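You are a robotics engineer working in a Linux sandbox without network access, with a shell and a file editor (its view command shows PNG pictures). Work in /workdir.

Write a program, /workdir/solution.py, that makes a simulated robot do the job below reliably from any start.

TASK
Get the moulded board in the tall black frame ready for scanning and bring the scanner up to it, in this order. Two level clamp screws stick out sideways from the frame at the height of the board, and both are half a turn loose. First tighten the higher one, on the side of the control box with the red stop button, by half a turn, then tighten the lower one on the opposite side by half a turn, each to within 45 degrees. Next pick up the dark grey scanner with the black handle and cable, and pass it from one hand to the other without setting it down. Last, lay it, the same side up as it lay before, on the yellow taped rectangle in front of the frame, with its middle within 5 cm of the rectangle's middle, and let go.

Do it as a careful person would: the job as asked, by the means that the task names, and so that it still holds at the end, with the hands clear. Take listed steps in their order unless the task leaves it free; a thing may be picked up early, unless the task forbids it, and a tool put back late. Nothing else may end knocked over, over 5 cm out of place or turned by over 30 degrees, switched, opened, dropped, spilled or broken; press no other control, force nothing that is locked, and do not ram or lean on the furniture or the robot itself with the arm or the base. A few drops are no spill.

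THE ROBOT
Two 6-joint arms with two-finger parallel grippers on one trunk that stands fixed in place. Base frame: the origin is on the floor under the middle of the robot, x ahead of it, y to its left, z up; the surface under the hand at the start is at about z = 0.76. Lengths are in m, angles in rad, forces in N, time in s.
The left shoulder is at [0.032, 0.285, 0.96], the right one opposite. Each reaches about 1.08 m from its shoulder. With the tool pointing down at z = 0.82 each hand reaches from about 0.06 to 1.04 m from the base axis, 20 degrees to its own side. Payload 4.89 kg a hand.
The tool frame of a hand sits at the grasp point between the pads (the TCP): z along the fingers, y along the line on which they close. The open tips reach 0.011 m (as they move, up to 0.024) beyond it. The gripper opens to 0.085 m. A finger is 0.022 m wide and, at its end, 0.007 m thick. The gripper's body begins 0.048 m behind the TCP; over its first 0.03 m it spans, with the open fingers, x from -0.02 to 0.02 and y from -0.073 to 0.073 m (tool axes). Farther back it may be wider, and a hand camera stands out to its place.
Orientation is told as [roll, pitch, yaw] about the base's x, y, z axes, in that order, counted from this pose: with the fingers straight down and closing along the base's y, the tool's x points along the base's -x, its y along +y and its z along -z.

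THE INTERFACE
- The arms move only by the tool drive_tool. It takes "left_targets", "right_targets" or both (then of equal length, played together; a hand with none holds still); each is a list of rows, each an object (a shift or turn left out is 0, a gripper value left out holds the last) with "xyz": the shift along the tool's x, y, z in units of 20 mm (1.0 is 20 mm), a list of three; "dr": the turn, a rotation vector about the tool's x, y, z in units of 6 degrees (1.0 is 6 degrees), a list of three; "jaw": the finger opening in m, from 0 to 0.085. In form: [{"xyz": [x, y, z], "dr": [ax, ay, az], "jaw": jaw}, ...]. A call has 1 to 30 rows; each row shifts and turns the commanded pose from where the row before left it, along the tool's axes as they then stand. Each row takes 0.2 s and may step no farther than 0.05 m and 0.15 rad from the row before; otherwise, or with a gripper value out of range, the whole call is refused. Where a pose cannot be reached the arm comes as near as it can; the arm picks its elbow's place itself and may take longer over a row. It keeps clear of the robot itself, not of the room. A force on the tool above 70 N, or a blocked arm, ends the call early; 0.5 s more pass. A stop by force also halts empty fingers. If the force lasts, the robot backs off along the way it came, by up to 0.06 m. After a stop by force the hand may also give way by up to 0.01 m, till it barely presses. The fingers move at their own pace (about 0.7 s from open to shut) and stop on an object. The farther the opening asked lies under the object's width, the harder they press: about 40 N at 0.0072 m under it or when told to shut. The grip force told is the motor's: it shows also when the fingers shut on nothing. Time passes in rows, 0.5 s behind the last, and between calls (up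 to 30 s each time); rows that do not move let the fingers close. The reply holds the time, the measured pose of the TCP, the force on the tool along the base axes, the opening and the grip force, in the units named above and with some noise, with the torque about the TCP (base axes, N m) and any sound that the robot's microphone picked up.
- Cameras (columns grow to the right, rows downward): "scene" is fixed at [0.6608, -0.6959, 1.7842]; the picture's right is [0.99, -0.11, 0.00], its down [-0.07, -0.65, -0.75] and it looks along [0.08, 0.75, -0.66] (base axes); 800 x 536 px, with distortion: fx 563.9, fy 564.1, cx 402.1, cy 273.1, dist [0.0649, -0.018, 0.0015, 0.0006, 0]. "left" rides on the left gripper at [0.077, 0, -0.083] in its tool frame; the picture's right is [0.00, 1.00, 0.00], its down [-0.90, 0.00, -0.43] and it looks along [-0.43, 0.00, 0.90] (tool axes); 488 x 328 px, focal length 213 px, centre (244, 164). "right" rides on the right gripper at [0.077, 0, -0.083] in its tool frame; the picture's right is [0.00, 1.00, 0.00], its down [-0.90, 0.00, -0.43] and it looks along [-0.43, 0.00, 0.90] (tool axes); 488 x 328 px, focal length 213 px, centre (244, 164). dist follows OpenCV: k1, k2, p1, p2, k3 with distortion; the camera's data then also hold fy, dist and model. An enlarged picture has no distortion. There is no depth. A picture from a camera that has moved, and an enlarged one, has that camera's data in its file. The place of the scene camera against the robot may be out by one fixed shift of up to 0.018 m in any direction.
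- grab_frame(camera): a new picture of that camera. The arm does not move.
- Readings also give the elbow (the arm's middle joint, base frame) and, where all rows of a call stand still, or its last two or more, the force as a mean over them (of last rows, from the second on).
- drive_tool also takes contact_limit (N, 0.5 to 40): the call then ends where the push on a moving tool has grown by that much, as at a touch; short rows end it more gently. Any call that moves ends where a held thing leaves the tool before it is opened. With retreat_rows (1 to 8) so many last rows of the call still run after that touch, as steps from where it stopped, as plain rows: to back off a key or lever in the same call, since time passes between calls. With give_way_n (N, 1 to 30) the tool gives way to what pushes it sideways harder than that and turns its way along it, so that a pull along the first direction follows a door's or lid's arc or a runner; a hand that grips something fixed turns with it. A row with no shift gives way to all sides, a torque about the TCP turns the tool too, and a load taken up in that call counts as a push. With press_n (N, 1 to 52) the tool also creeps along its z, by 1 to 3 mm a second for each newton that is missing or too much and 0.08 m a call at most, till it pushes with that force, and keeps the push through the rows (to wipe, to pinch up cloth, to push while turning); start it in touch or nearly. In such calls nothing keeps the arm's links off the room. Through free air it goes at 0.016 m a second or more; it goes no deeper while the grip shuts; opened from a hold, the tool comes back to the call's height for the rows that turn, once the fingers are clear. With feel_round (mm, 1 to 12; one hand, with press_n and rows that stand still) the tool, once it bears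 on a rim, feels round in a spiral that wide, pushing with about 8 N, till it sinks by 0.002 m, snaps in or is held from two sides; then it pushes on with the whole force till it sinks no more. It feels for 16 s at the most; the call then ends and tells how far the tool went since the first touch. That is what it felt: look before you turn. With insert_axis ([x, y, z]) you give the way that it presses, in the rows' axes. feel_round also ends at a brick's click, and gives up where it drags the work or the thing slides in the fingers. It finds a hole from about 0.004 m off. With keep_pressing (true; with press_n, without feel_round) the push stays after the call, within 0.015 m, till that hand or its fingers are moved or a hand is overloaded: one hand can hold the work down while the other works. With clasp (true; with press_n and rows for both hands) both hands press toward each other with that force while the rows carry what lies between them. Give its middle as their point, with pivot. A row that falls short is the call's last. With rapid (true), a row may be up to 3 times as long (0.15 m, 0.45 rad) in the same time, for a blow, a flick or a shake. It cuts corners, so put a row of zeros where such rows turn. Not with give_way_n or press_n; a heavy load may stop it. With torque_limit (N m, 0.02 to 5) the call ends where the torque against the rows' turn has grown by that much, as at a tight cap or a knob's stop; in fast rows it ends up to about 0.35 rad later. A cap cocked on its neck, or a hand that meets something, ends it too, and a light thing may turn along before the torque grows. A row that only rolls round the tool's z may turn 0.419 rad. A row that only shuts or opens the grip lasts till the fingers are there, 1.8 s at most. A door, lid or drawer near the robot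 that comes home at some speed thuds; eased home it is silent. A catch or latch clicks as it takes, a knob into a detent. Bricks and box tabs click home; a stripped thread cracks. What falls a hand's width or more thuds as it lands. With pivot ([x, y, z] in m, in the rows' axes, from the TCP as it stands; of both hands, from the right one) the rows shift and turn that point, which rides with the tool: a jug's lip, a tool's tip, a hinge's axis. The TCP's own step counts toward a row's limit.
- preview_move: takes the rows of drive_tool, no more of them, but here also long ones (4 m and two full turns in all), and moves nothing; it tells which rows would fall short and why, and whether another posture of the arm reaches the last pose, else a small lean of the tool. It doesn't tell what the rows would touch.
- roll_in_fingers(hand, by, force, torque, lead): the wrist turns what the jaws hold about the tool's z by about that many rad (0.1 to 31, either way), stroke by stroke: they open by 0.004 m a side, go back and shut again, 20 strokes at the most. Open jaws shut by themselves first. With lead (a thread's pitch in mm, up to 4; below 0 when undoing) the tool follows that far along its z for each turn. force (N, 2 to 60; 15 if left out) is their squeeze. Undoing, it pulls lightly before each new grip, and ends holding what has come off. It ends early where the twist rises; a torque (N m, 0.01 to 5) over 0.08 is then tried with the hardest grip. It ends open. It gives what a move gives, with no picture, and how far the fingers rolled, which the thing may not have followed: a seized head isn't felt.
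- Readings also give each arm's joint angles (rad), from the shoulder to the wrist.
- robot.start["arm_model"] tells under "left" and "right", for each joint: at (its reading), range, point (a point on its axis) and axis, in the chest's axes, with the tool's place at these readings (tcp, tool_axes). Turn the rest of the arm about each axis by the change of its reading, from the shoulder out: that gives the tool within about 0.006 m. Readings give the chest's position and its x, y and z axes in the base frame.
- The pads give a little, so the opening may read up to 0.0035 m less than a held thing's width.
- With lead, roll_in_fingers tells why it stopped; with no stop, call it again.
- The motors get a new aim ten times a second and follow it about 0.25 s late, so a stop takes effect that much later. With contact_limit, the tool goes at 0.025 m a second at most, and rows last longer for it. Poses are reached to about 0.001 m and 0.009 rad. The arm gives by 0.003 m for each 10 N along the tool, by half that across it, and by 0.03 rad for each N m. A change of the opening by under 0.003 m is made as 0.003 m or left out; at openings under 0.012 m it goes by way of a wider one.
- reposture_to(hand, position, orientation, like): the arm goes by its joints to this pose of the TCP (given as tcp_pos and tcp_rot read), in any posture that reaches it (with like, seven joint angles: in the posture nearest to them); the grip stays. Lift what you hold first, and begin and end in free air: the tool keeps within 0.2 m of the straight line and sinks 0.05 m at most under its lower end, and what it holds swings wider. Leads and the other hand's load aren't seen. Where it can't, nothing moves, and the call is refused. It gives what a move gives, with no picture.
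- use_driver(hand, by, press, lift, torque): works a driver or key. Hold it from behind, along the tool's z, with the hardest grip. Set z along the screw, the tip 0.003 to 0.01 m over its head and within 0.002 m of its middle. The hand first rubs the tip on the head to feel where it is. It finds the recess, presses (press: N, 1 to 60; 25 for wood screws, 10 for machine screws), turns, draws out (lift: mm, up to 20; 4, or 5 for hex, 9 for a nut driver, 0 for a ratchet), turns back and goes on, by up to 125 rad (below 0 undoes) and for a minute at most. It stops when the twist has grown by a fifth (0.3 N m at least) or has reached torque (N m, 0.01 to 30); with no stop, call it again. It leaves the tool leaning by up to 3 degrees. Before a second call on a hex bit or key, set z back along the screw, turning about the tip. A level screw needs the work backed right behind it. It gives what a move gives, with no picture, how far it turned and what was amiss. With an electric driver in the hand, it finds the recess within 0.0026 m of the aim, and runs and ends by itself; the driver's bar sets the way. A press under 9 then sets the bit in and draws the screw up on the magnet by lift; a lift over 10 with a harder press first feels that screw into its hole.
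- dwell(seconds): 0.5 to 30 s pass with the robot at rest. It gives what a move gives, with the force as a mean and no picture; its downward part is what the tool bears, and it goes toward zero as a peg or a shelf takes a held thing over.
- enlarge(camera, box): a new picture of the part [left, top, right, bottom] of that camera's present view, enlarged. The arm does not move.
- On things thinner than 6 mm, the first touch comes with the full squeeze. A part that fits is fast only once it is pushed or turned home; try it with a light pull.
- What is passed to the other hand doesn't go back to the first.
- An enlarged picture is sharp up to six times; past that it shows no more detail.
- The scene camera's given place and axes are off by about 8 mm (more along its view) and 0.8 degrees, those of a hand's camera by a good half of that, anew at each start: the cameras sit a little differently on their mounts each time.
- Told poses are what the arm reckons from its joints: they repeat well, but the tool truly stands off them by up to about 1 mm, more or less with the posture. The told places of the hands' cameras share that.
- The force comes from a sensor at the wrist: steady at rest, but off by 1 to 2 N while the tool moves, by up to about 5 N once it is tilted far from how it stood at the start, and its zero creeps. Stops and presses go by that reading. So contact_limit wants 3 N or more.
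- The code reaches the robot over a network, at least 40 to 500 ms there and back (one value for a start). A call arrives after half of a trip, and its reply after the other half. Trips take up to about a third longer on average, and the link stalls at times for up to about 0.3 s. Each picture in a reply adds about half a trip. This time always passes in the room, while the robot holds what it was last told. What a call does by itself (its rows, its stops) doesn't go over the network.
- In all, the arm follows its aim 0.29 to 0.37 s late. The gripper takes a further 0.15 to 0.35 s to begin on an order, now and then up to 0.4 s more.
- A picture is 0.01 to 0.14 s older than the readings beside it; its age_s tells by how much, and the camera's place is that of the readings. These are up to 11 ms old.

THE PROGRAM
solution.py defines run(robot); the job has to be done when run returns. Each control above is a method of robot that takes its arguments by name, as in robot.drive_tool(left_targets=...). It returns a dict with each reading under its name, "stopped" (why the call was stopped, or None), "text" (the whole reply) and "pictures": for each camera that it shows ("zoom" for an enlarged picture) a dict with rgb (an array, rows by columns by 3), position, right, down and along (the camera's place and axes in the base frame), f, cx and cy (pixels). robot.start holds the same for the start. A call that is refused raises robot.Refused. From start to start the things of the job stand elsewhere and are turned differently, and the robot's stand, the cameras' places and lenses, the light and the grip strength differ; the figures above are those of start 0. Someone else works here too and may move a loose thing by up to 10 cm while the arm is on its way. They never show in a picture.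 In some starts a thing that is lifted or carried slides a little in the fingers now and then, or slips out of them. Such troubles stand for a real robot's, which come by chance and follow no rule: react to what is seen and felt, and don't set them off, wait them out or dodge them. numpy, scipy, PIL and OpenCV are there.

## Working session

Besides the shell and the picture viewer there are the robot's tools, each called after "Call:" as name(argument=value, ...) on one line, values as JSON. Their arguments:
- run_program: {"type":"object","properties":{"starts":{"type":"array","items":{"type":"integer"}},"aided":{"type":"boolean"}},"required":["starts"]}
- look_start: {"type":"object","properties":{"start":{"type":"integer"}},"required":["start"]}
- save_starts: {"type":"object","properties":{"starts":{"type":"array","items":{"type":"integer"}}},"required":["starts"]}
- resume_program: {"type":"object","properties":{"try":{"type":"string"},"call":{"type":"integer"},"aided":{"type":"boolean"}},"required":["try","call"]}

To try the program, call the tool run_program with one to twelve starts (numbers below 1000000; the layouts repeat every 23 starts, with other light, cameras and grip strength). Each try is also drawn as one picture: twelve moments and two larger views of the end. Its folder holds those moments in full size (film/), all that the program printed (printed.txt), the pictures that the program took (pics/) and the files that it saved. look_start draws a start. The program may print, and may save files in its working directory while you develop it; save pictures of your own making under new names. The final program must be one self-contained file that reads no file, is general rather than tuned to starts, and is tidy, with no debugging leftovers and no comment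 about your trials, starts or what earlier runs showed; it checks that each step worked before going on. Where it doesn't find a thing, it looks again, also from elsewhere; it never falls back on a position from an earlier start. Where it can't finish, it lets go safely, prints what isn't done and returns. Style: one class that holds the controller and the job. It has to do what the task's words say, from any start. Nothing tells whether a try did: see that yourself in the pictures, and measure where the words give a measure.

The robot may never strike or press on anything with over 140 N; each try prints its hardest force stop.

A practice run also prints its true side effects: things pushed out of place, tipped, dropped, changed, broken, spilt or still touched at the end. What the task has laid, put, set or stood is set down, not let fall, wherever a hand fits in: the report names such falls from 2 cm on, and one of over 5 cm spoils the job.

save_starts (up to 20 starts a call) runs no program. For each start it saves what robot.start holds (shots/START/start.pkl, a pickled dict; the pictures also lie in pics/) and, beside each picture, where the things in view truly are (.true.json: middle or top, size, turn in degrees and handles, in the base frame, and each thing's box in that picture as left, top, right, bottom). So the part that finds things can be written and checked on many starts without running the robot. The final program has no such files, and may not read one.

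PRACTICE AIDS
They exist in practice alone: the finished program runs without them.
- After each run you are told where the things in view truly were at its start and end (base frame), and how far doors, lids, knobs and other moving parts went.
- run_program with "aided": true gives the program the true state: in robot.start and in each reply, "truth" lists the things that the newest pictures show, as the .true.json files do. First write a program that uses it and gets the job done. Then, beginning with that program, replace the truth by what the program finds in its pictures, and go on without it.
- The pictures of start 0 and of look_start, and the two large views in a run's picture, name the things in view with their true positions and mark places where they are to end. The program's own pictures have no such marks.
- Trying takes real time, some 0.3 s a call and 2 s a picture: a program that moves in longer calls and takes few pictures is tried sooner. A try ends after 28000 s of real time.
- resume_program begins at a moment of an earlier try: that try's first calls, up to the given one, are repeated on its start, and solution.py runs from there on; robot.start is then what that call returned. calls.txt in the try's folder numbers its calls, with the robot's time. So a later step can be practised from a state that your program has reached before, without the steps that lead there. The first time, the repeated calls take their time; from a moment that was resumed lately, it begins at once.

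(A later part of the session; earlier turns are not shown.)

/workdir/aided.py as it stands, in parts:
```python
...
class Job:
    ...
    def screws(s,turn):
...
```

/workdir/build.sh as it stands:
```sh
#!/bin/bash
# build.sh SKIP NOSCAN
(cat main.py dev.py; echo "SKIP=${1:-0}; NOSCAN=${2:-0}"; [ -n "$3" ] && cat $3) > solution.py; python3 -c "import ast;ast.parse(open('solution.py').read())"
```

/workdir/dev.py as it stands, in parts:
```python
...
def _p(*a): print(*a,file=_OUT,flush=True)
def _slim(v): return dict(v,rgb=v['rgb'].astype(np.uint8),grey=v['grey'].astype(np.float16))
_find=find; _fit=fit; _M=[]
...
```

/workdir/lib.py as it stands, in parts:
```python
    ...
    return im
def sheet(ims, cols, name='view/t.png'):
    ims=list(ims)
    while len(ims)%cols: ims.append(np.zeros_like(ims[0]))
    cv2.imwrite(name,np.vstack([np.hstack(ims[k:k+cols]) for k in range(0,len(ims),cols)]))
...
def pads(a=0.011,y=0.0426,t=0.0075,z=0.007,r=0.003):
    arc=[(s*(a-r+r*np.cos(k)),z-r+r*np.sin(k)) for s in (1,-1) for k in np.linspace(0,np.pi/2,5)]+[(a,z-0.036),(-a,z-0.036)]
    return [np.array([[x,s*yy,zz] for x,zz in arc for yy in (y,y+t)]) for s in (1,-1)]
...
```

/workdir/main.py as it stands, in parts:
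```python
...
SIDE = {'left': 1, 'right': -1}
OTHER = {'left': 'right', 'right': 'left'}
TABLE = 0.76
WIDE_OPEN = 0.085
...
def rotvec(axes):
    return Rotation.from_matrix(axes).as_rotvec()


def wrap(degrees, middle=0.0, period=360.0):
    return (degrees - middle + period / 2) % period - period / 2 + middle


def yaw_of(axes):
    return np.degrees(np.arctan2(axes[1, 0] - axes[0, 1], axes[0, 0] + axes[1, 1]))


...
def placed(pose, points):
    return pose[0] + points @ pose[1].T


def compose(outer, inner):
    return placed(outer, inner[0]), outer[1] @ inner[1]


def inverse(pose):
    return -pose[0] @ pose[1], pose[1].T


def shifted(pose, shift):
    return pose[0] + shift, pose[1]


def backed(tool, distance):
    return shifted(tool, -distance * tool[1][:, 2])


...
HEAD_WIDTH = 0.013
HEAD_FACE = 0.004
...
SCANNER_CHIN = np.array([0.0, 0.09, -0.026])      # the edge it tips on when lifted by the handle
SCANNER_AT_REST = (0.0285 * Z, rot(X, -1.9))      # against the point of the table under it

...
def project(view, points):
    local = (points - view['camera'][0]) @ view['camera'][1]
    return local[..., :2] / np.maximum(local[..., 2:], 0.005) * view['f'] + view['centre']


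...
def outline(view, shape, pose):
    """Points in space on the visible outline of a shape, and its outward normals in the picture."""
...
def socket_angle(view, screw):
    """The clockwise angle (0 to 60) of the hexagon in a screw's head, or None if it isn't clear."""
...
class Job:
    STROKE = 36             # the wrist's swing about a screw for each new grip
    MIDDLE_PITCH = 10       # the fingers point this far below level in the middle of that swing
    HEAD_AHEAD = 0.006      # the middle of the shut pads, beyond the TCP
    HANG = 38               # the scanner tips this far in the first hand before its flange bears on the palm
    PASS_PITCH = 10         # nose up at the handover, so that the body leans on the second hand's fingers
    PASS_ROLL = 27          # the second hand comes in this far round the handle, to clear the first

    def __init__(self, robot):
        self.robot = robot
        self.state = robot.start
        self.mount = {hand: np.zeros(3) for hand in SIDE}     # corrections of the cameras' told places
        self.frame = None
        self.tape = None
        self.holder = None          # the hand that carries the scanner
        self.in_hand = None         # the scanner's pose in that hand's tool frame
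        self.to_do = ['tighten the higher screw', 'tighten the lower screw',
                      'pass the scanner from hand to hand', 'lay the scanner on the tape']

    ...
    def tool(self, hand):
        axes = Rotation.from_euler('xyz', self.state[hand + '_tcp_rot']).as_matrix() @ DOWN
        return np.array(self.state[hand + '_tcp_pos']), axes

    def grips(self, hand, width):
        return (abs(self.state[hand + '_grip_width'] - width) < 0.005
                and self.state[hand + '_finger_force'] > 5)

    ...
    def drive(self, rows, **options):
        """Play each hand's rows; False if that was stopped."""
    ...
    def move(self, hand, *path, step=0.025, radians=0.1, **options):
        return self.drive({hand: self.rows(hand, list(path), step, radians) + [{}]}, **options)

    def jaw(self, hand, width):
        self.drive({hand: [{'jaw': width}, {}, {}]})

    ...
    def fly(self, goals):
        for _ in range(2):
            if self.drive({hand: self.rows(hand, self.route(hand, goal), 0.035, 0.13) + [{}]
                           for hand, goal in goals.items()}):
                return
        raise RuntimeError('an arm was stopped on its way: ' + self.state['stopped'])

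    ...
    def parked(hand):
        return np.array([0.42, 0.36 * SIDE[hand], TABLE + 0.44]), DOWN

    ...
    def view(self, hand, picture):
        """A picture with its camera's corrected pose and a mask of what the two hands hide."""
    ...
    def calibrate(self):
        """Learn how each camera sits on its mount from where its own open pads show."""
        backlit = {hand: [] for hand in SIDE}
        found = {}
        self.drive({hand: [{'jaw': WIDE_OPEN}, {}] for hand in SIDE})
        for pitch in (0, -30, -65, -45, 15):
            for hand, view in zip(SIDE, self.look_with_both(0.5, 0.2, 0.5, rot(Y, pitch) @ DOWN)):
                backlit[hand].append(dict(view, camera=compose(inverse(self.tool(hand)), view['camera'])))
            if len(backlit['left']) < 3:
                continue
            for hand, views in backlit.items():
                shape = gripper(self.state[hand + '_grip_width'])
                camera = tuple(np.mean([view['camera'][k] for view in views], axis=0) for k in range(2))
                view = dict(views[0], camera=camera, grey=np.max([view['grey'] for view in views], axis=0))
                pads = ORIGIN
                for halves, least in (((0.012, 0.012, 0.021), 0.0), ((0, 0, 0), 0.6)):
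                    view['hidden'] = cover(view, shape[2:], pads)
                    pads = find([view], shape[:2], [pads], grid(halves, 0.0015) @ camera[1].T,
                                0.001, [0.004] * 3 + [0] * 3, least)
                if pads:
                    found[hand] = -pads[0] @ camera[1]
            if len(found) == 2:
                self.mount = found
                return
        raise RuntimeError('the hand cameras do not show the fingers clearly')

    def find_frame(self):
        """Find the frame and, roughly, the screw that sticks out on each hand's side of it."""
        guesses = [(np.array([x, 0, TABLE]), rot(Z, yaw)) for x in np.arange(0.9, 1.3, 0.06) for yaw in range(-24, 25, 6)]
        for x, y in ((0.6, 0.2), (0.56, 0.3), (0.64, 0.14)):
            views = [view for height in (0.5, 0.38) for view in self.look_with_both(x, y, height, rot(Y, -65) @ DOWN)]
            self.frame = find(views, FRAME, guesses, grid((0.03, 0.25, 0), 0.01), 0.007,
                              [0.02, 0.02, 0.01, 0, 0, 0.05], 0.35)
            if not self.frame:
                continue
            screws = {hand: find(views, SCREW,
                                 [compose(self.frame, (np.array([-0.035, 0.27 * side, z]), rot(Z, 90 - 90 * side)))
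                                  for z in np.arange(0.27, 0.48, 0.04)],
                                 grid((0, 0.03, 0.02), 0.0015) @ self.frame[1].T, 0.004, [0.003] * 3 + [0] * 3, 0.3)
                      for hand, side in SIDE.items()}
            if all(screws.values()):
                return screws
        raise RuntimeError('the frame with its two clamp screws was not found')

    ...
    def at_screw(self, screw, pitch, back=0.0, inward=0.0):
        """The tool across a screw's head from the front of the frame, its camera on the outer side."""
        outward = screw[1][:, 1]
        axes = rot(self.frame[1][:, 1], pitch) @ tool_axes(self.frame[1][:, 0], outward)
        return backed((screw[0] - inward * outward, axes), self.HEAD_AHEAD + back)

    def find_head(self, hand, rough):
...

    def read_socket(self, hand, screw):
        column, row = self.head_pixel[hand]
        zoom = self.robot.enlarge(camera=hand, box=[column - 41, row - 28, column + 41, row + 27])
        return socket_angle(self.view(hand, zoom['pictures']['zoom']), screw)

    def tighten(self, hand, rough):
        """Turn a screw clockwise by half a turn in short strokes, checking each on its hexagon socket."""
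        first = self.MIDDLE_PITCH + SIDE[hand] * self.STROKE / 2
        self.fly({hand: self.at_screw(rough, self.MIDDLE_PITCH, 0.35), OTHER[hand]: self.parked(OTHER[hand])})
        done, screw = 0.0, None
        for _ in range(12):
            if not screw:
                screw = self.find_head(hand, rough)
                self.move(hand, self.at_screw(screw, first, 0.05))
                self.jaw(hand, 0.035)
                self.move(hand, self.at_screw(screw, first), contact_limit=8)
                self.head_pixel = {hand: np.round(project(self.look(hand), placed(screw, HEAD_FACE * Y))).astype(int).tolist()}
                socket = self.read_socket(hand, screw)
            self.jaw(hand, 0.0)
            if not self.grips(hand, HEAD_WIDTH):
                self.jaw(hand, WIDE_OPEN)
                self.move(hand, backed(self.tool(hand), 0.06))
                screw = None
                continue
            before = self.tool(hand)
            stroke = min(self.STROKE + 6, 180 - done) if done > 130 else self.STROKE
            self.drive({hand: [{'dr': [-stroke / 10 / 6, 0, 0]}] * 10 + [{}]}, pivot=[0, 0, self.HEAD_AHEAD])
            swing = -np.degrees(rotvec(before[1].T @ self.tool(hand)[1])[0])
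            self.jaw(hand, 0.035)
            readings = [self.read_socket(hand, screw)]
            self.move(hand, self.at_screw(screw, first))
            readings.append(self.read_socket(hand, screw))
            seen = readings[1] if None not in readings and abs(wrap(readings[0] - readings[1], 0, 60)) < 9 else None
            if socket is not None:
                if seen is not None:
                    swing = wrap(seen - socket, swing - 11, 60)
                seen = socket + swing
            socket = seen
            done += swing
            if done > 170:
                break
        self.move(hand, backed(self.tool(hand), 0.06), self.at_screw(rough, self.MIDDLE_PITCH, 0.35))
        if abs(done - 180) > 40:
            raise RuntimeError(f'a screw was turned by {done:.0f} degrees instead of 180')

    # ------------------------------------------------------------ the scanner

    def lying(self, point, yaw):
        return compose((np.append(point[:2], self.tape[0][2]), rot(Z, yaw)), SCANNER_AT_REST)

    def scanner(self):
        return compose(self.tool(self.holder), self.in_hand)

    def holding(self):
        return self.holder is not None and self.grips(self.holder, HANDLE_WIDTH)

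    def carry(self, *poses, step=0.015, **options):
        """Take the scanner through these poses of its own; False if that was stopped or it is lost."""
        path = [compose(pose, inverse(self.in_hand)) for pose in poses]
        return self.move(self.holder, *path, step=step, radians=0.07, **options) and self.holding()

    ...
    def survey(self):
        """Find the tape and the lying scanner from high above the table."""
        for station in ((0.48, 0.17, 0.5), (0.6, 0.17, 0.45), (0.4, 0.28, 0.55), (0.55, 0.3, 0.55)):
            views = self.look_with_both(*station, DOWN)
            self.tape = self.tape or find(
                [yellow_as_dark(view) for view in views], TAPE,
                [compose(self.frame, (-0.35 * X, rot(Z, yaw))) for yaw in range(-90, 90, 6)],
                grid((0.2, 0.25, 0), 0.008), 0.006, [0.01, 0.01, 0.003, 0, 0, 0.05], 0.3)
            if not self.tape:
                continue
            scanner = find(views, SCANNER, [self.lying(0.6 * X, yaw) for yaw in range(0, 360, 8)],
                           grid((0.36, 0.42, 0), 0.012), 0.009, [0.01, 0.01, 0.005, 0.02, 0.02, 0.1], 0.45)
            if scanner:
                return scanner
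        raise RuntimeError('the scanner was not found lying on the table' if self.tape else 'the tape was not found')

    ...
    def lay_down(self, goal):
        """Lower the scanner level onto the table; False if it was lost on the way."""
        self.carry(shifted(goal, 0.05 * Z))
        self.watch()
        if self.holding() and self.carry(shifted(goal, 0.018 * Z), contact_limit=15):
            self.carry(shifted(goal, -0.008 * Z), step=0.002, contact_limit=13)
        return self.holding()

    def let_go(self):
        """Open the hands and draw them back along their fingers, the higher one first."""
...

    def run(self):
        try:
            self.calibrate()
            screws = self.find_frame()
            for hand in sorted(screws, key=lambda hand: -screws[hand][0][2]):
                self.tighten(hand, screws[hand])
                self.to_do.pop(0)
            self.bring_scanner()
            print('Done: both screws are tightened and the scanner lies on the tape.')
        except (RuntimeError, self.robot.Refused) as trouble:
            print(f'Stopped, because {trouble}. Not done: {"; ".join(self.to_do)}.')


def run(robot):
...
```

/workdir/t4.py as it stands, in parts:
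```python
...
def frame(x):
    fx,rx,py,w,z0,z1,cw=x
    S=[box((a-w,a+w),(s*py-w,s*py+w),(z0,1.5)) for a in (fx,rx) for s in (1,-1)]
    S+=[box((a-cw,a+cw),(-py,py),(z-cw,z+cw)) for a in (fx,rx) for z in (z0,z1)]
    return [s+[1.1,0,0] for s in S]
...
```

```bash
cd /workdir; grep -v 'jaw<tighten\| tighten \|move<tighten' runs/016_start0/dev.txt | cut -c1-190; grep 'tighten' runs/016_start0/dev.txt | sed -n '3,8p;27,32p'; ls -la runs/016_start0/log.pkl
```

```text
1 calibrate l p=[0.4267, 0.2061, 1.2783] F=[0.2, 0.1, 0.1] w=0.0852 g=0.0  
1 calibrate r p=[0.3405, -0.1854, 1.3406] F=[-0.1, -0.1, -0.2] w=0.0852 g=0.0  
  #0 calibrate pads m=1.00 [-0.0011  0.0004 -0.0051] [-0.  0.  0.]  0.1s 
  #1 calibrate pads m=0.90 [-0.0009  0.0004 -0.0056] [-0.  0.  0.]  0.0s 
  #2 calibrate pads m=0.90 [ 0.0019 -0.0045 -0.0002] [-0.  0.  0.]  0.1s 
  #3 calibrate pads m=0.92 [ 0.0021 -0.0045 -0.0005] [-0.  0.  0.]  0.0s 
  #4 find_frame frame m=0.86 [ 1.1009 -0.0003  0.7609] [0. 0. 0.]  1.0s 
  #5 find_frame screw m=0.84 [1.0659 0.2572 1.1718] [0. 0. 0.]  0.1s 
  #6 find_frame screw m=0.94 [ 1.0657 -0.2738  1.1203] [-180.    0.    0.]  0.1s 
  #7 find_head screw m=0.72 [1.0662 0.2564 1.1681] [0. 0. 0.]  0.2s 
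  #8 socket 30.0 180.0
  #9 socket 8.0 141.8
  #10 socket 8.0 141.8
  #11 socket 44.0 105.2
  #12 socket 44.0 105.2
  #13 socket 22.0 68.8
  #14 socket 22.0 68.8
  #15 socket 58.0 32.0
  #16 socket 0.0 32.0
  #17 socket 30.0 1.4
  #18 socket 28.0 1.4
  #19 find_head screw m=0.81 [ 1.0655 -0.2767  1.1213] [-180.    0.    0.]  0.1s 
  #20 socket 30.0 180.0
  #21 socket 6.0 144.5
  #22 socket 6.0 144.5
  #23 socket 42.0 108.8
  #24 socket 42.0 108.8
  #25 socket 18.0 73.7
  #26 socket 16.0 73.7
  #27 socket 52.0 38.7
  #28 socket 52.0 38.7
  #29 socket 28.0 1.5
  #30 socket 28.0 1.5
  #31 survey tape m=0.80 [0.7892 0.0224 0.7673] [-0.6  0.   0. ]  1.1s 
  #32 survey scanner m=0.79 [ 0.6293 -0.0296  0.7941] [71.5 -1.6 -0.4]  1.8s ([0.625, -0.045, 0.792], 72.0, 0)
  #33 look_at_lying scanner m=0.83 [ 0.6289 -0.0312  0.7912] [71.1 -2.  -0.3]  0.0s ([0.625, -0.045, 0.792], 72.0, 0)
  #34 look_at_lying scanner m=0.81 [ 0.6293 -0.0312  0.7912] [71.1 -1.9 -0.1]  0.0s ([0.625, -0.045, 0.792], 72.0, 0)
202 move<pick_up r p=[0.6665, -0.0444, 0.8495] F=[0.5, -0.1, 0.9] w=0.0352 g=0.0  
204 jaw<pick_up r p=[0.6666, -0.0445, 0.8495] F=[0.5, -0.1, 1.1] w=0.0556 g=0.0  
207 move<pick_up r p=[0.6689, -0.0443, 0.7893] F=[0.1, -0.2, 0.4] w=0.0552 g=0.1  
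  #35 look_at_lying scanner m=0.70 [ 0.6296 -0.0314  0.7911] [71.1 -1.6 -0.1]  0.0s ([0.625, -0.045, 0.792], 72.0, 0)
210 jaw<pick_up r p=[0.669, -0.0444, 0.7895] F=[0.0, -1.6, 1.2] w=0.0316 g=40.0  
214 move<pick_up r p=[0.6159, -0.0264, 0.8939] F=[0.0, -1.0, -10.1] w=0.0316 g=39.8  
221 move<carry r p=[0.6758, -0.0206, 0.8939] F=[0.1, -0.5, -10.1] w=0.0316 g=40.1  
229 move<carry r p=[0.7044, 0.0008, 0.8618] F=[0.5, -1.5, -10.5] w=0.0316 g=39.5  
230 move<carry r p=[0.7041, 0.001, 0.8521] F=[0.4, -1.9, -10.5] w=0.0316 g=39.9  
  #36 watch scanner m=0.86 [0.7416 0.0119 0.862 ] [-74.5   8.2   1.7]  0.2s ([0.737, 0.026, 0.862], -75.0, 9)
240 jaw<hand_over l p=[0.7035, 0.077, 1.0062] F=[-0.9, 1.4, 0.1] w=0.0524 g=0.0  
241 move<hand_over l p=[0.724, 0.0361, 0.9198] F=[-0.5, 1.6, 0.6] w=0.0524 g=0.1  
245 move<hand_over l p=[0.7386, 0.0131, 0.8655] F=[-0.8, 1.1, 1.0] w=0.0524 g=0.1  
247 jaw<hand_over l p=[0.7388, 0.0132, 0.8653] F=[-0.9, 1.1, 0.5] w=0.0384 g=0.0  
249 move<hand_over l p=[0.7407, 0.0137, 0.8659] F=[-2.1, 0.6, -0.6] w=0.0384 g=0.1 STOP stopped in row 6 (left hand): the force on the tool changed by as much as was asked; the commanded pos
251 jaw<hand_over l p=[0.7404, 0.0145, 0.8661] F=[-3.7, 2.8, 0.6] w=0.0316 g=40.1  
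254 jaw<hand_over r p=[0.7046, 0.0015, 0.8522] F=[0.7, -1.4, 0.1] w=0.06 g=0.0  
257 move<hand_over r p=[0.6334, -0.0182, 0.9335] F=[1.0, -1.6, 0.0] w=0.06 g=0.1  
259 move<carry l p=[0.7727, 0.0139, 0.8496] F=[-2.1, 0.5, -4.3] w=0.0316 g=39.8  
  #37 watch scanner m=0.67 [0.7743 0.0097 0.8436] [-76.   -3.   -1.8]  0.2s ([0.769, 0.024, 0.845], -76.0, 2)
262 move<carry l p=[0.7723, 0.015, 0.8202] F=[-0.9, 0.7, -3.5] w=0.0316 g=40.1  
266 move<carry l p=[0.773, 0.0152, 0.7966] F=[-1.1, -0.7, 0.2] w=0.0316 g=39.7  
270 move<let_go r p=[0.5505, -0.0402, 1.0168] F=[0.8, -1.9, -0.4] w=0.06 g=0.0  
272 jaw<let_go r p=[0.5505, -0.0402, 1.0169] F=[0.7, -1.8, -0.2] w=0.0848 g=0.1  
277 jaw<let_go l p=[0.7726, 0.0154, 0.7972] F=[-1.0, 0.8, 0.4] w=0.0408 g=0.0  
280 move<let_go l p=[0.7584, 0.0652, 0.9058] F=[-0.6, 1.0, 0.1] w=0.0408 g=0.0  
282 jaw<let_go l p=[0.7583, 0.0651, 0.9058] F=[-0.5, 0.7, -0.2] w=0.0852 g=0.0  
  #38 survey scanner m=0.79 [0.7734 0.0127 0.7928] [-75.1  -1.7  -0.1]  2.2s ([0.769, 0.026, 0.792], -75.0, 0)
36 move<tighten l p=[1.0613, 0.2567, 1.1713] F=[-0.9, 1.6, 0.8] w=0.0348 g=0.1  
39 jaw<tighten l p=[1.0612, 0.2568, 1.1704] F=[-3.3, 1.9, 0.9] w=0.0137 g=39.7  
43 tighten l p=[1.0607, 0.2568, 1.1677] F=[-1.0, 1.7, 1.9] w=0.0137 g=39.5  
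44 jaw<tighten l p=[1.0607, 0.2567, 1.1677] F=[-1.3, 1.5, 2.0] w=0.0355 g=0.1  
48 move<tighten l p=[1.0609, 0.2565, 1.1704] F=[-0.8, 1.5, 0.9] w=0.0352 g=0.0  
50 jaw<tighten l p=[1.061, 0.2565, 1.1703] F=[-0.6, 1.2, 0.9] w=0.0137 g=40.0  
116 move<tighten r p=[1.0596, -0.2764, 1.1205] F=[-0.1, -2.8, -2.0] w=0.0352 g=0.0  
119 jaw<tighten r p=[1.0595, -0.2769, 1.1211] F=[-0.6, -3.1, 0.4] w=0.0137 g=39.7  
122 tighten r p=[1.0599, -0.2765, 1.125] F=[1.4, -1.7, 3.1] w=0.0137 g=39.6  
125 jaw<tighten r p=[1.0599, -0.2765, 1.125] F=[0.0, -2.1, -0.9] w=0.0352 g=0.1  
128 move<tighten r p=[1.0596, -0.2763, 1.1202] F=[-0.3, -3.5, -2.6] w=0.0352 g=0.1  
131 jaw<tighten r p=[1.0596, -0.2763, 1.1215] F=[0.3, -3.6, 1.0] w=0.0132 g=39.8  
-rw-r--r-- 1 agent agent 54538289 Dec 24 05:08 runs/016_start0/log.pkl
```

```bash
cd /workdir; python3 - <<'EOF'
s=open('main.py').read()
def rep(a,b):
    global s
    assert s.count(a)==1,(s.count(a),a); s=s.replace(a,b)
i=s.index("    def read_socket"); j=s.index("    # ------------------------------------------------------------ the scanner")
s=s[:i]+'''    def read_socket(self, hand, screw):
        face = placed(compose(inverse(self.tool(hand)), screw), HEAD_FACE * Y)
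        column, row = np.round(project(self.lens[hand], face)).astype(int).tolist()
        zoom = self.robot.enlarge(camera=hand, box=[column - 41, row - 28, column + 41, row + 27])
        return socket_angle(self.view(hand, zoom['pictures']['zoom']), screw)

    def stroke(self, hand, screw, start, degrees, socket):
        """Turn the gripped head, open and swing back; gives the screw's turn and its socket's new angle.

        The socket is believed where it reads the same from both ends of the swing, else the wrist.
        """
        before = self.tool(hand)[1]
        self.drive({hand: [{'dr': [-degrees / 10 / 6, 0, 0]}] * 10 + [{}]}, pivot=[0, 0, self.HEAD_AHEAD])
        turn = -np.degrees(rotvec(before.T @ self.tool(hand)[1])[0])
        self.jaw(hand, self.ROUND_HEAD)
        first = self.read_socket(hand, screw)
        self.move(hand, start)
        second = self.read_socket(hand, screw)
        if first is None or second is None or abs(wrap(first - second, 0, 60)) > 9:
            return turn, None if socket is None else socket + turn
        return turn if socket is None else wrap(second - socket, turn - 11, 60), second

    def tighten(self, hand, rough):
        """Turn a screw clockwise by half a turn, in strokes that keep the arm within its reach."""
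        away = self.at_screw(rough, self.MIDDLE_PITCH, 0.35)
        self.fly({hand: away, OTHER[hand]: self.parked(OTHER[hand])})
        done, screw = 0.0, None
        for _ in range(12):
            if not screw:
                screw = self.find_head(hand, rough)
                start = self.at_screw(screw, self.MIDDLE_PITCH + SIDE[hand] * self.STROKE / 2)
                self.move(hand, backed(start, 0.05))
                self.jaw(hand, self.ROUND_HEAD)
                self.move(hand, start, contact_limit=8)
                socket = self.read_socket(hand, screw)
            self.jaw(hand, 0.0)
            if self.grips(hand, HEAD_WIDTH):
                degrees = 180 - done if 180 - done < self.STROKE + 6 else self.STROKE
                turn, socket = self.stroke(hand, screw, start, degrees, socket)
                done += turn
                if done > 170:
                    break
            else:
                self.jaw(hand, WIDE_OPEN)
                self.move(hand, backed(start, 0.06))
                screw = None
        self.move(hand, backed(start, 0.06), away)
        self.jaw(hand, WIDE_OPEN)
        if abs(done - 180) > 40:
            raise RuntimeError(f'a screw was turned by {done:.0f} degrees instead of 180')

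'''+s[j:]
rep("""        self.frame = None
""","""        self.lens = {}              # each camera as it truly sits in its tool frame
        self.table = TABLE
        self.frame = None
""")
rep("""    HANG = 38 ""","""    ROUND_HEAD = 0.035      # the opening between two strokes
    HANG = 38 """)
rep("""                    found[hand] = -pads[0] @ camera[1]
""","""                    found[hand] = -pads[0] @ camera[1]
                    self.lens[hand] = dict(view, camera=shifted(camera, -pads[0]))
""")
rep("np.append(point[:2], self.tape[0][2])","np.append(point[:2], self.table)")
rep("[0.01, 0.01, 0.003, 0, 0, 0.05], 0.3)","[0.01, 0.01, 0, 0, 0, 0.05], 0.3)")
rep("0.0285 * Z","0.029 * Z")
rep("""            if all(screws.values()):
""","""            if all(screws.values()):
                self.table = self.frame[0][2]
""")
rep("self.carry(shifted(goal, -0.008 * Z), step=0.002, contact_limit=13)","self.carry(shifted(goal, -0.015 * Z), step=0.0015, contact_limit=11)")
rep("""            print(f'Stopped, because {trouble}. Not done: {"; ".join(self.to_do)}.')
""","""            print(f'Stopped, because {trouble}. Not done: {"; ".join(self.to_do)}.')
            self.give_up()
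""")
rep("""    def run(self):
""","""    def give_up(self):
        try:
            if self.holding():
                scanner = self.scanner()
                self.lay_down(self.lying(scanner[0], yaw_of(scanner[1])))
            self.let_go()
        except (RuntimeError, self.robot.Refused) as trouble:
            print(f'The hands could not be cleared, because {trouble}.')

    def run(self):
""")
open('main.py','w').write(s)
d=open('dev.py').read()
d=d.replace("def _slim(v): return dict(v,rgb=v['rgb'].astype(np.uint8),grey=v['grey'].astype(np.float16))","def _slim(v): return dict(v,rgb=v['rgb'].astype(np.uint8),grey=v['grey'].astype(np.float16),hidden=np.packbits(v['hidden']))")
open('dev.py','w').write(d)
EOF
./build.sh 0 0
```

```text
(no output)
```

Call:
run_program(starts=[1,3,6,9,10,15], aided=true)

```text
start 1: the program ran to its end; ended at 257 s after 145 calls; force stops 0; side effects: none; picture: runs/017_start1/film.png
truly, at the start (base frame, m): upper clamp screw middle [1.066, 0.232, 1.168], turned to 180.0 degrees (shut 0.0, open 720.0); lower clamp screw middle [1.065, -0.24, 1.121], turned to 180.0 degrees (shut 0.0, open 720.0); scanner tool head middle [0.621, -0.076, 0.792], turned -178.0 degrees; taped scan spot top [0.795, 0.02, 0.76], turned -90.0 degrees
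truly, at the end (base frame, m): upper clamp screw middle [1.066, 0.231, 1.168], turned to 0.7 degrees (shut 0.0, open 720.0); lower clamp screw middle [1.065, -0.239, 1.121], turned to 0.4 degrees (shut 0.0, open 720.0); scanner tool head middle [0.774, 0.032, 0.792], turned -74.0 degrees; taped scan spot top [0.795, 0.02, 0.76], turned -90.0 degrees
truly, parts that move: upper clamp screw turns from 0 (shut) to 720 (open) degrees: 180 at the start, 0.7 to 180 on the way, 0.7 at the end; lower clamp screw turns from 0 (shut) to 720 (open) degrees: 180 at the start, 0.4 to 180.5 on the way, 0.4 at the end; scan button slides from 0 (shut) to 3 (open) mm: -0 at the start, -0 to -0 on the way, -0 at the end; long clamp pad slides from 0 (shut) to 2 (open) mm: 0 at the start, 0 to 0 on the way, 0 at the end; long clamp screw turns from 0 (shut) to 720 (open) degrees: 0 at the start, 0 to 0.1 on the way, 0.1 at the end; target frame turns from 0 (shut) to 270 (open) degrees: 0 at the start, 0 to 0 on the way, 0 at the end; lower clamp pad slides from 0 (shut) to 2 (open) mm: 0.6 at the start, 0 to 0.6 on the way, 0 at the end; upper clamp pad slides from 0 (shut) to 2 (open) mm: 0.6 at the start, 0 to 0.6 on the way, 0 at the end
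Done: both screws are tightened and the scanner lies on the tape.

start 3: the program ran to its end; ended at 296 s after 145 calls; force stops 0; side effects: none; picture: runs/017_start3/film.png
truly, at the start (base frame, m): upper clamp screw middle [1.066, 0.232, 1.168], turned to 180.0 degrees (shut 0.0, open 720.0); lower clamp screw middle [1.066, -0.24, 1.121], turned to 180.0 degrees (shut 0.0, open 720.0); scanner tool head middle [0.538, 0.03, 0.792], turned -27.0 degrees; taped scan spot top [0.795, 0.02, 0.76], turned -90.0 degrees
truly, at the end (base frame, m): upper clamp screw middle [1.066, 0.231, 1.168], turned to -2.0 degrees (shut 0.0, open 720.0); lower clamp screw middle [1.065, -0.239, 1.121], turned to 2.6 degrees (shut 0.0, open 720.0); scanner tool head middle [0.775, 0.021, 0.792], turned -75.0 degrees; taped scan spot top [0.795, 0.02, 0.76], turned -90.0 degrees
truly, parts that move: upper clamp screw turns from 0 (shut) to 720 (open) degrees: 180 at the start, -2.2 to 180 on the way, -2 at the end; lower clamp screw turns from 0 (shut) to 720 (open) degrees: 180 at the start, 2.6 to 180.3 on the way, 2.6 at the end; scan button slides from 0 (shut) to 3 (open) mm: -0 at the start, -0 to -0 on the way, -0 at the end; power switch turns from -13 (shut) to 13 (open) degrees: 13 at the start, 13 to 13 on the way, 13 at the end; long clamp pad slides from 0 (shut) to 2 (open) mm: 0 at the start, 0 to 0 on the way, 0 at the end; long clamp screw turns from 0 (shut) to 720 (open) degrees: 0 at the start, 0 to 0.1 on the way, 0.1 at the end; target frame turns from 0 (shut) to 270 (open) degrees: 0 at the start, 0 to 0 on the way, -0 at the end; lower clamp pad slides from 0 (shut) to 2 (open) mm: 0.6 at the start, 0 to 0.6 on the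 way, 0 at the end
Done: both screws are tightened and the scanner lies on the tape.

start 6: the program ran to its end; ended at 292 s after 155 calls; force stops 0; side effects: none; picture: runs/017_start6/film.png
truly, at the start (base frame, m): upper clamp screw middle [1.066, 0.232, 1.168], turned to 180.0 degrees (shut 0.0, open 720.0); lower clamp screw middle [1.065, -0.24, 1.121], turned to 180.0 degrees (shut 0.0, open 720.0); scanner tool head middle [0.554, 0.031, 0.792], turned 161.0 degrees; taped scan spot top [0.795, 0.02, 0.76], turned -90.0 degrees
truly, at the end (base frame, m): upper clamp screw middle [1.066, 0.231, 1.168], turned to -6.6 degrees (shut 0.0, open 720.0); lower clamp screw middle [1.065, -0.239, 1.121], turned to 4.6 degrees (shut 0.0, open 720.0); scanner tool head middle [0.78, 0.027, 0.792], turned -105.0 degrees; taped scan spot top [0.795, 0.02, 0.76], turned -90.0 degrees
truly, parts that move: upper clamp screw turns from 0 (shut) to 720 (open) degrees: 180 at the start, -6.6 to 180 on the way, -6.6 at the end; lower clamp screw turns from 0 (shut) to 720 (open) degrees: 180 at the start, 4.5 to 180.7 on the way, 4.6 at the end; scan button slides from 0 (shut) to 3 (open) mm: -0 at the start, -0 to -0 on the way, -0 at the end; upper clamp pad slides from 0 (shut) to 2 (open) mm: 0.6 at the start, -0 to 0.6 on the way, -0 at the end; long clamp pad slides from 0 (shut) to 2 (open) mm: 0 at the start, 0 to 0 on the way, 0 at the end; long clamp screw turns from 0 (shut) to 720 (open) degrees: 0 at the start, 0 to 0.1 on the way, 0.1 at the end; target frame turns from 0 (shut) to 270 (open) degrees: 0 at the start, 0 to 0 on the way, 0 at the end; lower clamp pad slides from 0 (shut) to 2 (open) mm: 0.6 at the start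, 0 to 0.6 on the way, 0 at the end
Done: both screws are tightened and the scanner lies on the tape.

start 9: the program ran to its end; ended at 550 s after 268 calls; force stops 0; side effects: none; picture: runs/017_start9/film.png
truly, at the start (base frame, m): upper clamp screw middle [1.066, 0.182, 1.168], turned to 180.0 degrees (shut 0.0, open 720.0); lower clamp screw middle [1.065, -0.29, 1.121], turned to 180.0 degrees (shut 0.0, open 720.0); scanner tool head middle [0.824, -0.135, 0.792], turned 131.0 degrees; taped scan spot top [0.795, -0.03, 0.76], turned -90.0 degrees
truly, at the end (base frame, m): upper clamp screw middle [1.066, 0.181, 1.168], turned to -0.3 degrees (shut 0.0, open 720.0); lower clamp screw middle [1.065, -0.289, 1.121], turned to 10.4 degrees (shut 0.0, open 720.0); scanner tool head middle [0.824, -0.135, 0.792], turned 131.0 degrees; taped scan spot top [0.795, -0.03, 0.76], turned -90.0 degrees; power switch middle [0.562, 0.453, 0.841], turned to 13.0 degrees (shut -13.0, open 13.0); save button middle [0.555, 0.5, 0.842], slid to -0.0 (shut 0.0, open 0.003); calibrate button middle [0.555, 0.545, 0.842], slid to -0.0 (shut 0.0, open 0.003); usb stick middle [0.662, 0.48, 0.867], turned -90.0 degrees; new scan button middle [0.555, 0.59, 0.842], slid to -0.0 (shut 0.0, open 0.003)
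truly, parts that move: upper clamp screw turns from 0 (shut) to 720 (open) degrees: 180 at the start, -0.4 to 180 on the way, -0.3 at the end; lower clamp screw turns from 0 (shut) to 720 (open) degrees: 180 at the start, 10.4 to 180.6 on the way, 10.4 at the end; long clamp pad slides from 0 (shut) to 2 (open) mm: 0 at the start, 0 to 0 on the way, 0 at the end; long clamp screw turns from 0 (shut) to 720 (open) degrees: 0 at the start, 0 to 0.1 on the way, 0.1 at the end; target frame turns from 0 (shut) to 270 (open) degrees: 0 at the start, 0 to 0 on the way, 0 at the end; lower clamp pad slides from 0 (shut) to 2 (open) mm: 0.6 at the start, 0 to 0.6 on the way, 0 at the end; upper clamp pad slides from 0 (shut) to 2 (open) mm: 0.6 at the start, -0 to 0.6 on the way, -0 at the end; gauge lifting lever turns from 0 (shut) to 60 (open) degrees: -0 at the start, -0 to -0 on the way, -0 at the end
Stopped, because the scanner could not be handled. Not done: pass the scanner from hand to hand; lay the scanner on the tape.

start 10: the program ran to its end; ended at 281 s after 165 calls; force stops 0; side effects: none; picture: runs/017_start10/film.png
truly, at the start (base frame, m): upper clamp screw middle [1.066, 0.182, 1.168], turned to 180.0 degrees (shut 0.0, open 720.0); lower clamp screw middle [1.066, -0.29, 1.121], turned to 180.0 degrees (shut 0.0, open 720.0); scanner tool head middle [0.5, 0.008, 0.792], turned -96.0 degrees; taped scan spot top [0.795, -0.03, 0.76], turned -90.0 degrees
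truly, at the end (base frame, m): upper clamp screw middle [1.065, 0.181, 1.168], turned to 0.2 degrees (shut 0.0, open 720.0); lower clamp screw middle [1.066, -0.289, 1.121], turned to 1.9 degrees (shut 0.0, open 720.0); scanner tool head middle [0.772, -0.019, 0.792], turned -103.0 degrees; taped scan spot top [0.795, -0.03, 0.76], turned -90.0 degrees
truly, parts that move: upper clamp screw turns from 0 (shut) to 720 (open) degrees: 180 at the start, 0.2 to 180 on the way, 0.2 at the end; lower clamp screw turns from 0 (shut) to 720 (open) degrees: 180 at the start, 1.9 to 180.5 on the way, 1.9 at the end; scan button slides from 0 (shut) to 3 (open) mm: -0 at the start, -0 to -0 on the way, -0 at the end; long clamp pad slides from 0 (shut) to 2 (open) mm: 0 at the start, 0 to 0 on the way, 0 at the end; long clamp screw turns from 0 (shut) to 720 (open) degrees: 0 at the start, 0 to 0.1 on the way, 0.1 at the end; target frame turns from 0 (shut) to 270 (open) degrees: 0 at the start, 0 to 0 on the way, 0 at the end; lower clamp pad slides from 0 (shut) to 2 (open) mm: 0.6 at the start, 0 to 0.6 on the way, 0 at the end; upper clamp pad slides from 0 (shut) to 2 (open) mm: 0.6 at the start, 0 to 0.6 on the way, 0 at the end
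Done: both screws are tightened and the scanner lies on the tape.

start 15: the program ran to its end; ended at 269 s after 148 calls; force stops 0; side effects: none; picture: runs/017_start15/film.png
truly, at the start (base frame, m): upper clamp screw middle [1.066, 0.232, 1.168], turned to 180.0 degrees (shut 0.0, open 720.0); lower clamp screw middle [1.066, -0.24, 1.121], turned to 180.0 degrees (shut 0.0, open 720.0); scanner tool head middle [0.828, -0.063, 0.792], turned 60.0 degrees; taped scan spot top [0.795, 0.02, 0.76], turned -90.0 degrees
truly, at the end (base frame, m): upper clamp screw middle [1.065, 0.231, 1.168], turned to -12.2 degrees (shut 0.0, open 720.0); lower clamp screw middle [1.066, -0.239, 1.121], turned to -0.2 degrees (shut 0.0, open 720.0); scanner tool head middle [0.781, 0.023, 0.792], turned -75.0 degrees; taped scan spot top [0.795, 0.02, 0.76], turned -90.0 degrees
truly, parts that move: upper clamp screw turns from 0 (shut) to 720 (open) degrees: 180 at the start, -12.2 to 180 on the way, -12.2 at the end; lower clamp screw turns from 0 (shut) to 720 (open) degrees: 180 at the start, -0.2 to 180.2 on the way, -0.2 at the end; power switch turns from -13 (shut) to 13 (open) degrees: 13 at the start, 13 to 13 on the way, 13 at the end; upper clamp pad slides from 0 (shut) to 2 (open) mm: 0.6 at the start, 0 to 0.6 on the way, -0 at the end; long clamp pad slides from 0 (shut) to 2 (open) mm: 0 at the start, 0 to 0 on the way, 0 at the end; long clamp screw turns from 0 (shut) to 720 (open) degrees: 0 at the start, 0 to 0.1 on the way, 0.1 at the end; target frame turns from 0 (shut) to 270 (open) degrees: 0 at the start, 0 to 0 on the way, 0 at the end; lower clamp pad slides from 0 (shut) to 2 (open) mm: 0.6 at the start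, 0 to 0.6 on the way, 0 at the end
Done: both screws are tightened and the scanner lies on the tape.
```

```bash
cd /workdir; cat > sc.sh <<'EOF'
#!/bin/bash
sed -n '/survey tape/,$p' runs/$1/dev.txt | sed 's/STOP stopped in row [0-9]* ([a-z]* hand): /STOP /; s/the force on the tool changed by as much as was asked.*/touch/; s/, /,/g' | cut -c1-170
EOF
chmod +x sc.sh; ./sc.sh 017_start9 | head -12; echo; ./sc.sh 017_start6 | sed -n '8,40p' | grep -v let_go; echo; ./sc.sh 017_start10 | head -24| grep -v let_go
```

```text
  #37 survey tape m=0.60 [ 0.7929 -0.0263  0.7563] [0.8 0.  0. ]  1.3s 
  #38 survey scanner m=0.82 [ 0.816  -0.1275  0.7848] [130.8  -1.9   0.1]  1.8s ([0.824,-0.135,0.792],131.0,0)
  #39 look_at_lying scanner m=0.85 [ 0.8133 -0.1234  0.7874] [131.   -1.6  -0.5]  0.0s ([0.824,-0.135,0.792],131.0,0)
  #40 look_at_lying scanner m=0.64 [ 0.8145 -0.1235  0.7895] [130.9  -2.3  -0.5]  0.0s ([0.824,-0.135,0.792],131.0,0)
250 move<pick_up r p=[0.845,-0.0971,0.848] F=[1.1,-0.4,-0.4] w=0.0852 g=0.1  
252 jaw<pick_up r p=[0.845,-0.0972,0.848] F=[0.4,-0.1,-0.3] w=0.0552 g=0.1  
256 move<pick_up r p=[0.8461,-0.0965,0.7883] F=[0.7,-0.4,0.7] w=0.0552 g=0.1  
  #41 look_at_lying scanner m=0.35 [ 0.8183 -0.1217  0.7903] [131.   -1.9  -0.6] NONE 0.0s ([0.824,-0.135,0.792],131.0,0)
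  #42 look_at_lying scanner m=0.36 [ 0.8194 -0.1198  0.7914] [130.   -0.1   0.4] NONE 0.6s ([0.824,-0.135,0.792],131.0,0)
259 jaw<let_go l p=[0.4198,0.36,1.2003] F=[0.0,-0.4,0.2] w=0.0852 g=0.2  
263 move<let_go r p=[0.8436,-0.0997,0.9083] F=[0.1,-0.4,0.0] w=0.0552 g=0.1  
265 jaw<let_go r p=[0.8436,-0.0996,0.9083] F=[0.0,-0.4,0.0] w=0.0852 g=0.0  

  #37 look_at_lying scanner m=0.73 [0.5401 0.0344 0.7897] [161.   -1.8  -0.3]  0.0s ([0.554,0.031,0.792],161.0,0)
214 jaw<pick_up l p=[0.5533,0.0731,0.7882] F=[-1.2,-0.3,0.1] w=0.0312 g=20.8  
218 move<pick_up l p=[0.5351,0.019,0.8921] F=[-0.2,0.7,-10.9] w=0.0316 g=21.3  
225 move<carry l p=[0.6604,0.0343,0.8914] F=[0.3,-0.2,-11.5] w=0.0316 g=20.8  
230 move<carry l p=[0.7069,0.0243,0.839] F=[-0.2,-1.6,-10.6] w=0.0316 g=20.9  
  #38 watch scanner m=0.88 [0.7423 0.0152 0.8326] [-105.1   -1.4    0.3]  0.2s ([0.743,0.029,0.836],-105.0,1)
240 move<carry l p=[0.7115,0.021,0.8503] F=[0.1,-2.3,-10.5] w=0.032 g=21.1  
  #39 watch scanner m=0.89 [0.7477 0.0122 0.8499] [-104.7    8.2   -0.5]  0.2s ([0.749,0.026,0.853],-105.0,9)
243 jaw<hand_over r p=[0.7115,-0.0455,0.9764] F=[0.0,0.3,-0.4] w=0.052 g=0.1  
245 move<hand_over r p=[0.7308,-0.0135,0.9066] F=[0.3,0.6,0.1] w=0.052 g=0.0  
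249 move<hand_over r p=[0.7442,0.0109,0.8535] F=[0.6,0.3,-0.8] w=0.052 g=0.2  
250 jaw<hand_over r p=[0.7445,0.0105,0.8534] F=[1.6,-1.6,-0.2] w=0.0396 g=1.7  
252 move<hand_over r p=[0.7452,0.0103,0.8534] F=[-0.5,-0.9,-1.5] w=0.0388 g=1.6 STOP touch
254 jaw<hand_over r p=[0.7455,0.0104,0.8543] F=[1.5,-2.2,-0.2] w=0.0316 g=20.8  
257 jaw<hand_over l p=[0.7121,0.0228,0.8498] F=[0.1,-2.4,0.5] w=0.0604 g=0.0  
260 move<hand_over l p=[0.6307,0.0444,0.9178] F=[0.8,-2.7,0.0] w=0.0608 g=0.1  
262 move<carry r p=[0.7757,0.0112,0.8394] F=[0.7,0.2,-4.8] w=0.0316 g=20.8  
  #40 watch scanner m=0.67 [0.7775 0.0137 0.8351] [-103.9   -3.7   -1.5]  0.2s ([0.779,0.028,0.838],-105.0,2)
265 move<carry r p=[0.7764,0.0097,0.806] F=[1.0,0.8,-4.7] w=0.0316 g=20.9  
269 move<carry r p=[0.7768,0.0109,0.7933] F=[0.3,0.0,-0.5] w=0.0316 g=21.2 STOP touch
  #41 survey scanner m=0.70 [0.7767 0.0129 0.7848] [-104.9   -2.     0. ]  2.6s ([0.78,0.027,0.792],-105.0,0)

  #31 survey tape m=0.46 [ 0.7887 -0.031   0.7568] [-0.2  0.   0. ]  1.1s 
  #32 survey scanner m=0.86 [ 0.4973 -0.0018  0.7885] [-96.1  -1.8   0.3]  1.8s ([0.5,0.008,0.792],-96.0,0)
  #33 look_at_lying scanner m=0.83 [ 0.4996 -0.005   0.7882] [-96.2  -2.    0.3]  0.0s ([0.5,0.008,0.792],-96.0,0)
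  #34 look_at_lying scanner m=0.67 [ 0.4999 -0.0054  0.7892] [-96.1  -2.3   0.5]  0.0s ([0.5,0.008,0.792],-96.0,0)
172 move<pick_up l p=[0.4603,-0.0017,0.8477] F=[0.9,0.5,0.7] w=0.0852 g=0.2  
174 jaw<pick_up l p=[0.4613,-0.0017,0.8478] F=[0.6,0.7,0.2] w=0.0552 g=0.0  
177 move<pick_up l p=[0.4581,-0.0008,0.7878] F=[0.3,-0.1,-0.1] w=0.0552 g=0.0  
  #35 look_at_lying scanner m=0.67 [ 0.4999 -0.006   0.7896] [-96.2  -1.9   0.5]  0.0s ([0.5,0.008,0.792],-96.0,0)
179 jaw<pick_up l p=[0.4581,-0.0009,0.7879] F=[0.4,0.8,0.6] w=0.0316 g=26.8  
183 move<pick_up l p=[0.5159,-0.0083,0.8841] F=[0.2,0.4,-1.4] w=0.0 g=21.9 STOP the held thing left the tool; the commanded pose is now the measured one 
  #36 survey scanner m=0.88 [ 0.4985 -0.0029  0.7878] [-95.8  -1.8   0.5]  2.1s ([0.501,0.008,0.792],-96.0,0)
  #37 look_at_lying scanner m=0.85 [ 0.5012 -0.0057  0.788 ] [-95.8  -1.9   0.3]  0.0s ([0.501,0.008,0.792],-96.0,0)
  #38 look_at_lying scanner m=0.67 [ 0.5015 -0.0062  0.7894] [-95.7  -2.2   0.5]  0.0s ([0.501,0.008,0.792],-96.0,0)
207 move<pick_up l p=[0.462,-0.0026,0.848] F=[0.5,1.3,-0.1] w=0.0848 g=0.1  
209 jaw<pick_up l p=[0.4621,-0.0026,0.848] F=[1.0,0.7,-0.4] w=0.0548 g=0.1  
212 move<pick_up l p=[0.4597,-0.0028,0.7877] F=[0.3,0.4,-0.2] w=0.0548 g=0.0  
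  #39 look_at_lying scanner m=0.65 [ 0.5018 -0.0067  0.7899] [-95.8  -1.7   0.4]  0.0s ([0.501,0.008,0.792],-96.0,0)
214 jaw<pick_up l p=[0.4597,-0.0028,0.7878] F=[1.0,0.1,-0.2] w=0.0312 g=26.7  
219 move<pick_up l p=[0.5181,-0.0081,0.8922] F=[0.5,0.5,-10.6] w=0.0316 g=26.9  
226 move<carry l p=[0.7004,-0.0246,0.8419] F=[-1.7,0.2,-9.4] w=0.0316 g=27.3  
```

```bash
cd /workdir; cat > sl.py <<'EOF'
# sl.py cols scale run:idx[,idx..] ...
import sys,pickle,cv2,numpy as np
import main as m
def load(run):
    L=pickle.load(open(f'runs/{run}/log.pkl','rb'))
    for e in L:
        for v in e['views']:
            v['grey']=v['grey'].astype(np.float32); v['rgb']=v['rgb'].astype(np.float32)
            if v['hidden'].ndim==1: v['hidden']=np.unpackbits(v['hidden'])[:v['grey'].size].reshape(v['grey'].shape)
    return L
def draw(v,shape,pose,sc=1,text=''):
    im=cv2.resize(v['rgb'][:,:,::-1],(int(488*sc),int(328*sc)),interpolation=cv2.INTER_AREA).clip(0,255); im=(255*(im/255)**0.75).astype(np.uint8)
    cs,_=cv2.findContours(cv2.resize(v['hidden'],im.shape[1::-1],interpolation=cv2.INTER_NEAREST),cv2.RETR_LIST,cv2.CHAIN_APPROX_NONE); cv2.drawContours(im,cs,-1,(0,200,0),1)
    if shape is not None:
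        for u in (m.project(v,m.outline(v,shape,pose)[0])+0.5)*sc-0.5: cv2.circle(im,tuple(np.round(u*4).astype(int)),2,(0,0,255),-1,shift=2)
    cv2.putText(im,text,(4,14),0,0.45,(0,0,255),1); return im
def sheet(ims,cols):
    while len(ims)%cols: ims.append(np.zeros_like(ims[0]))
    cv2.imwrite('view/t.png',np.vstack([np.hstack(ims[k:k+cols]) for k in range(0,len(ims),cols)]))
if __name__=='__main__':
    ims=[]
    for a in sys.argv[3:]:
        r,ks=a.split(':'); L=load(r)
        for k in ks.split(','):
            e=L[int(k)]; ims+=[draw(v,e.get('shape'),e['pose'],float(sys.argv[2]),f'{r} #{k}') for v in e['views']]
    sheet(ims,int(sys.argv[1]))
EOF
python3 sl.py 4 0.8 017_start9:39,40,41,37 017_start6:39,40 017_start10:31,35; grep -h socket runs/017_start9/dev.txt runs/017_start15/dev.txt | awk '{printf "%s:%s/%s ",$1,$3,$4} END{print ""}'; grep -h 'pads\|find_' runs/017_start9/dev.txt runs/017_start15/dev.txt
```

```text
#8:30.0/180.0 #9:8.0/143.2 #10:6.0/143.2 #11:44.0/105.2 #12:46.0/105.2 #13:24.0/67.4 #14:22.0/67.4 #15:58.0/31.1 #16:0.0/31.1 #17:30.0/-0.4 #18:30.0/-0.4 #20:28.0/180.0 #21:6.0/144.6 #22:6.0/144.6 #23:40.0/108.9 #24:40.0/108.9 #25:14.0/75.5 #26:14.0/75.5 #27:46.0/42.9 #28:46.0/42.9 #29:16.0/11.8 #30:18.0/11.8 #31:18.0/11.6 #32:18.0/11.6 #33:18.0/12.8 #34:16.0/12.8 #35:20.0/10.4 #36:20.0/10.4 #8:30.0/180.0 #9:8.0/141.3 #10:10.0/141.3 #11:46.0/103.5 #12:46.0/103.5 #13:26.0/66.7 #14:24.0/66.7 #15:6.0/26.2 #16:4.0/26.2 #17:44.0/-12.2 #18:42.0/-12.2 #20:30.0/180.0 #21:6.0/144.0 #22:6.0/144.0 #23:40.0/108.9 #24:42.0/108.9 #25:16.0/74.1 #26:16.0/74.1 #27:52.0/38.8 #28:50.0/38.8 #29:30.0/-0.2 #30:30.0/-0.2 
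  #0 calibrate pads m=1.00 [ 0.0025  0.0002 -0.0057] [-0.  0.  0.]  0.1s 
  #1 calibrate pads m=0.91 [ 0.0028  0.0002 -0.0064] [-0.  0.  0.]  0.0s 
  #2 calibrate pads m=0.98 [-0.0057 -0.0042 -0.0076] [-0.  0.  0.]  0.1s 
  #3 calibrate pads m=0.85 [-0.006  -0.0042 -0.0079] [-0.  0.  0.]  0.0s 
  #4 find_frame frame m=0.77 [ 1.1062 -0.052   0.7563] [-0.5  0.   0. ]  0.9s 
  #5 find_frame screw m=0.91 [1.0736 0.2074 1.1657] [-0.5  0.   0. ]  0.1s 
  #6 find_frame screw m=0.86 [ 1.0682 -0.3225  1.1193] [179.5   0.    0. ]  0.1s 
  #7 find_head screw m=0.71 [1.0661 0.2076 1.1673] [-0.5  0.   0. ]  0.2s 
  #19 find_head screw m=0.71 [ 1.0658 -0.3268  1.1211] [179.5   0.    0. ]  0.2s 
  #0 calibrate pads m=0.97 [-0.0006  0.003  -0.0048] [-0.  0.  0.]  0.1s 
  #1 calibrate pads m=0.91 [-0.0006  0.003  -0.0051] [-0.  0.  0.]  0.0s 
  #2 calibrate pads m=0.95 [ 0.0004  0.0015 -0.0031] [-0.  0.  0.]  0.1s 
  #3 calibrate pads m=0.84 [ 0.0006  0.0015 -0.0041] [-0.  0.  0.]  0.0s 
  #4 find_frame frame m=0.80 [1.1046 0.0012 0.7604] [-0.1  0.   0. ]  1.0s 
  #5 find_frame screw m=0.94 [1.0699 0.2593 1.1688] [-0.1  0.   0. ]  0.1s 
  #6 find_frame screw m=0.89 [ 1.0697 -0.275   1.1223] [179.9   0.    0. ]  0.1s 
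  #7 find_head screw m=0.70 [1.0653 0.2571 1.1669] [-0.1  0.   0. ]  0.1s 
  #19 find_head screw m=0.67 [ 1.0657 -0.2757  1.1199] [179.9   0.    0. ]  0.1s 
```

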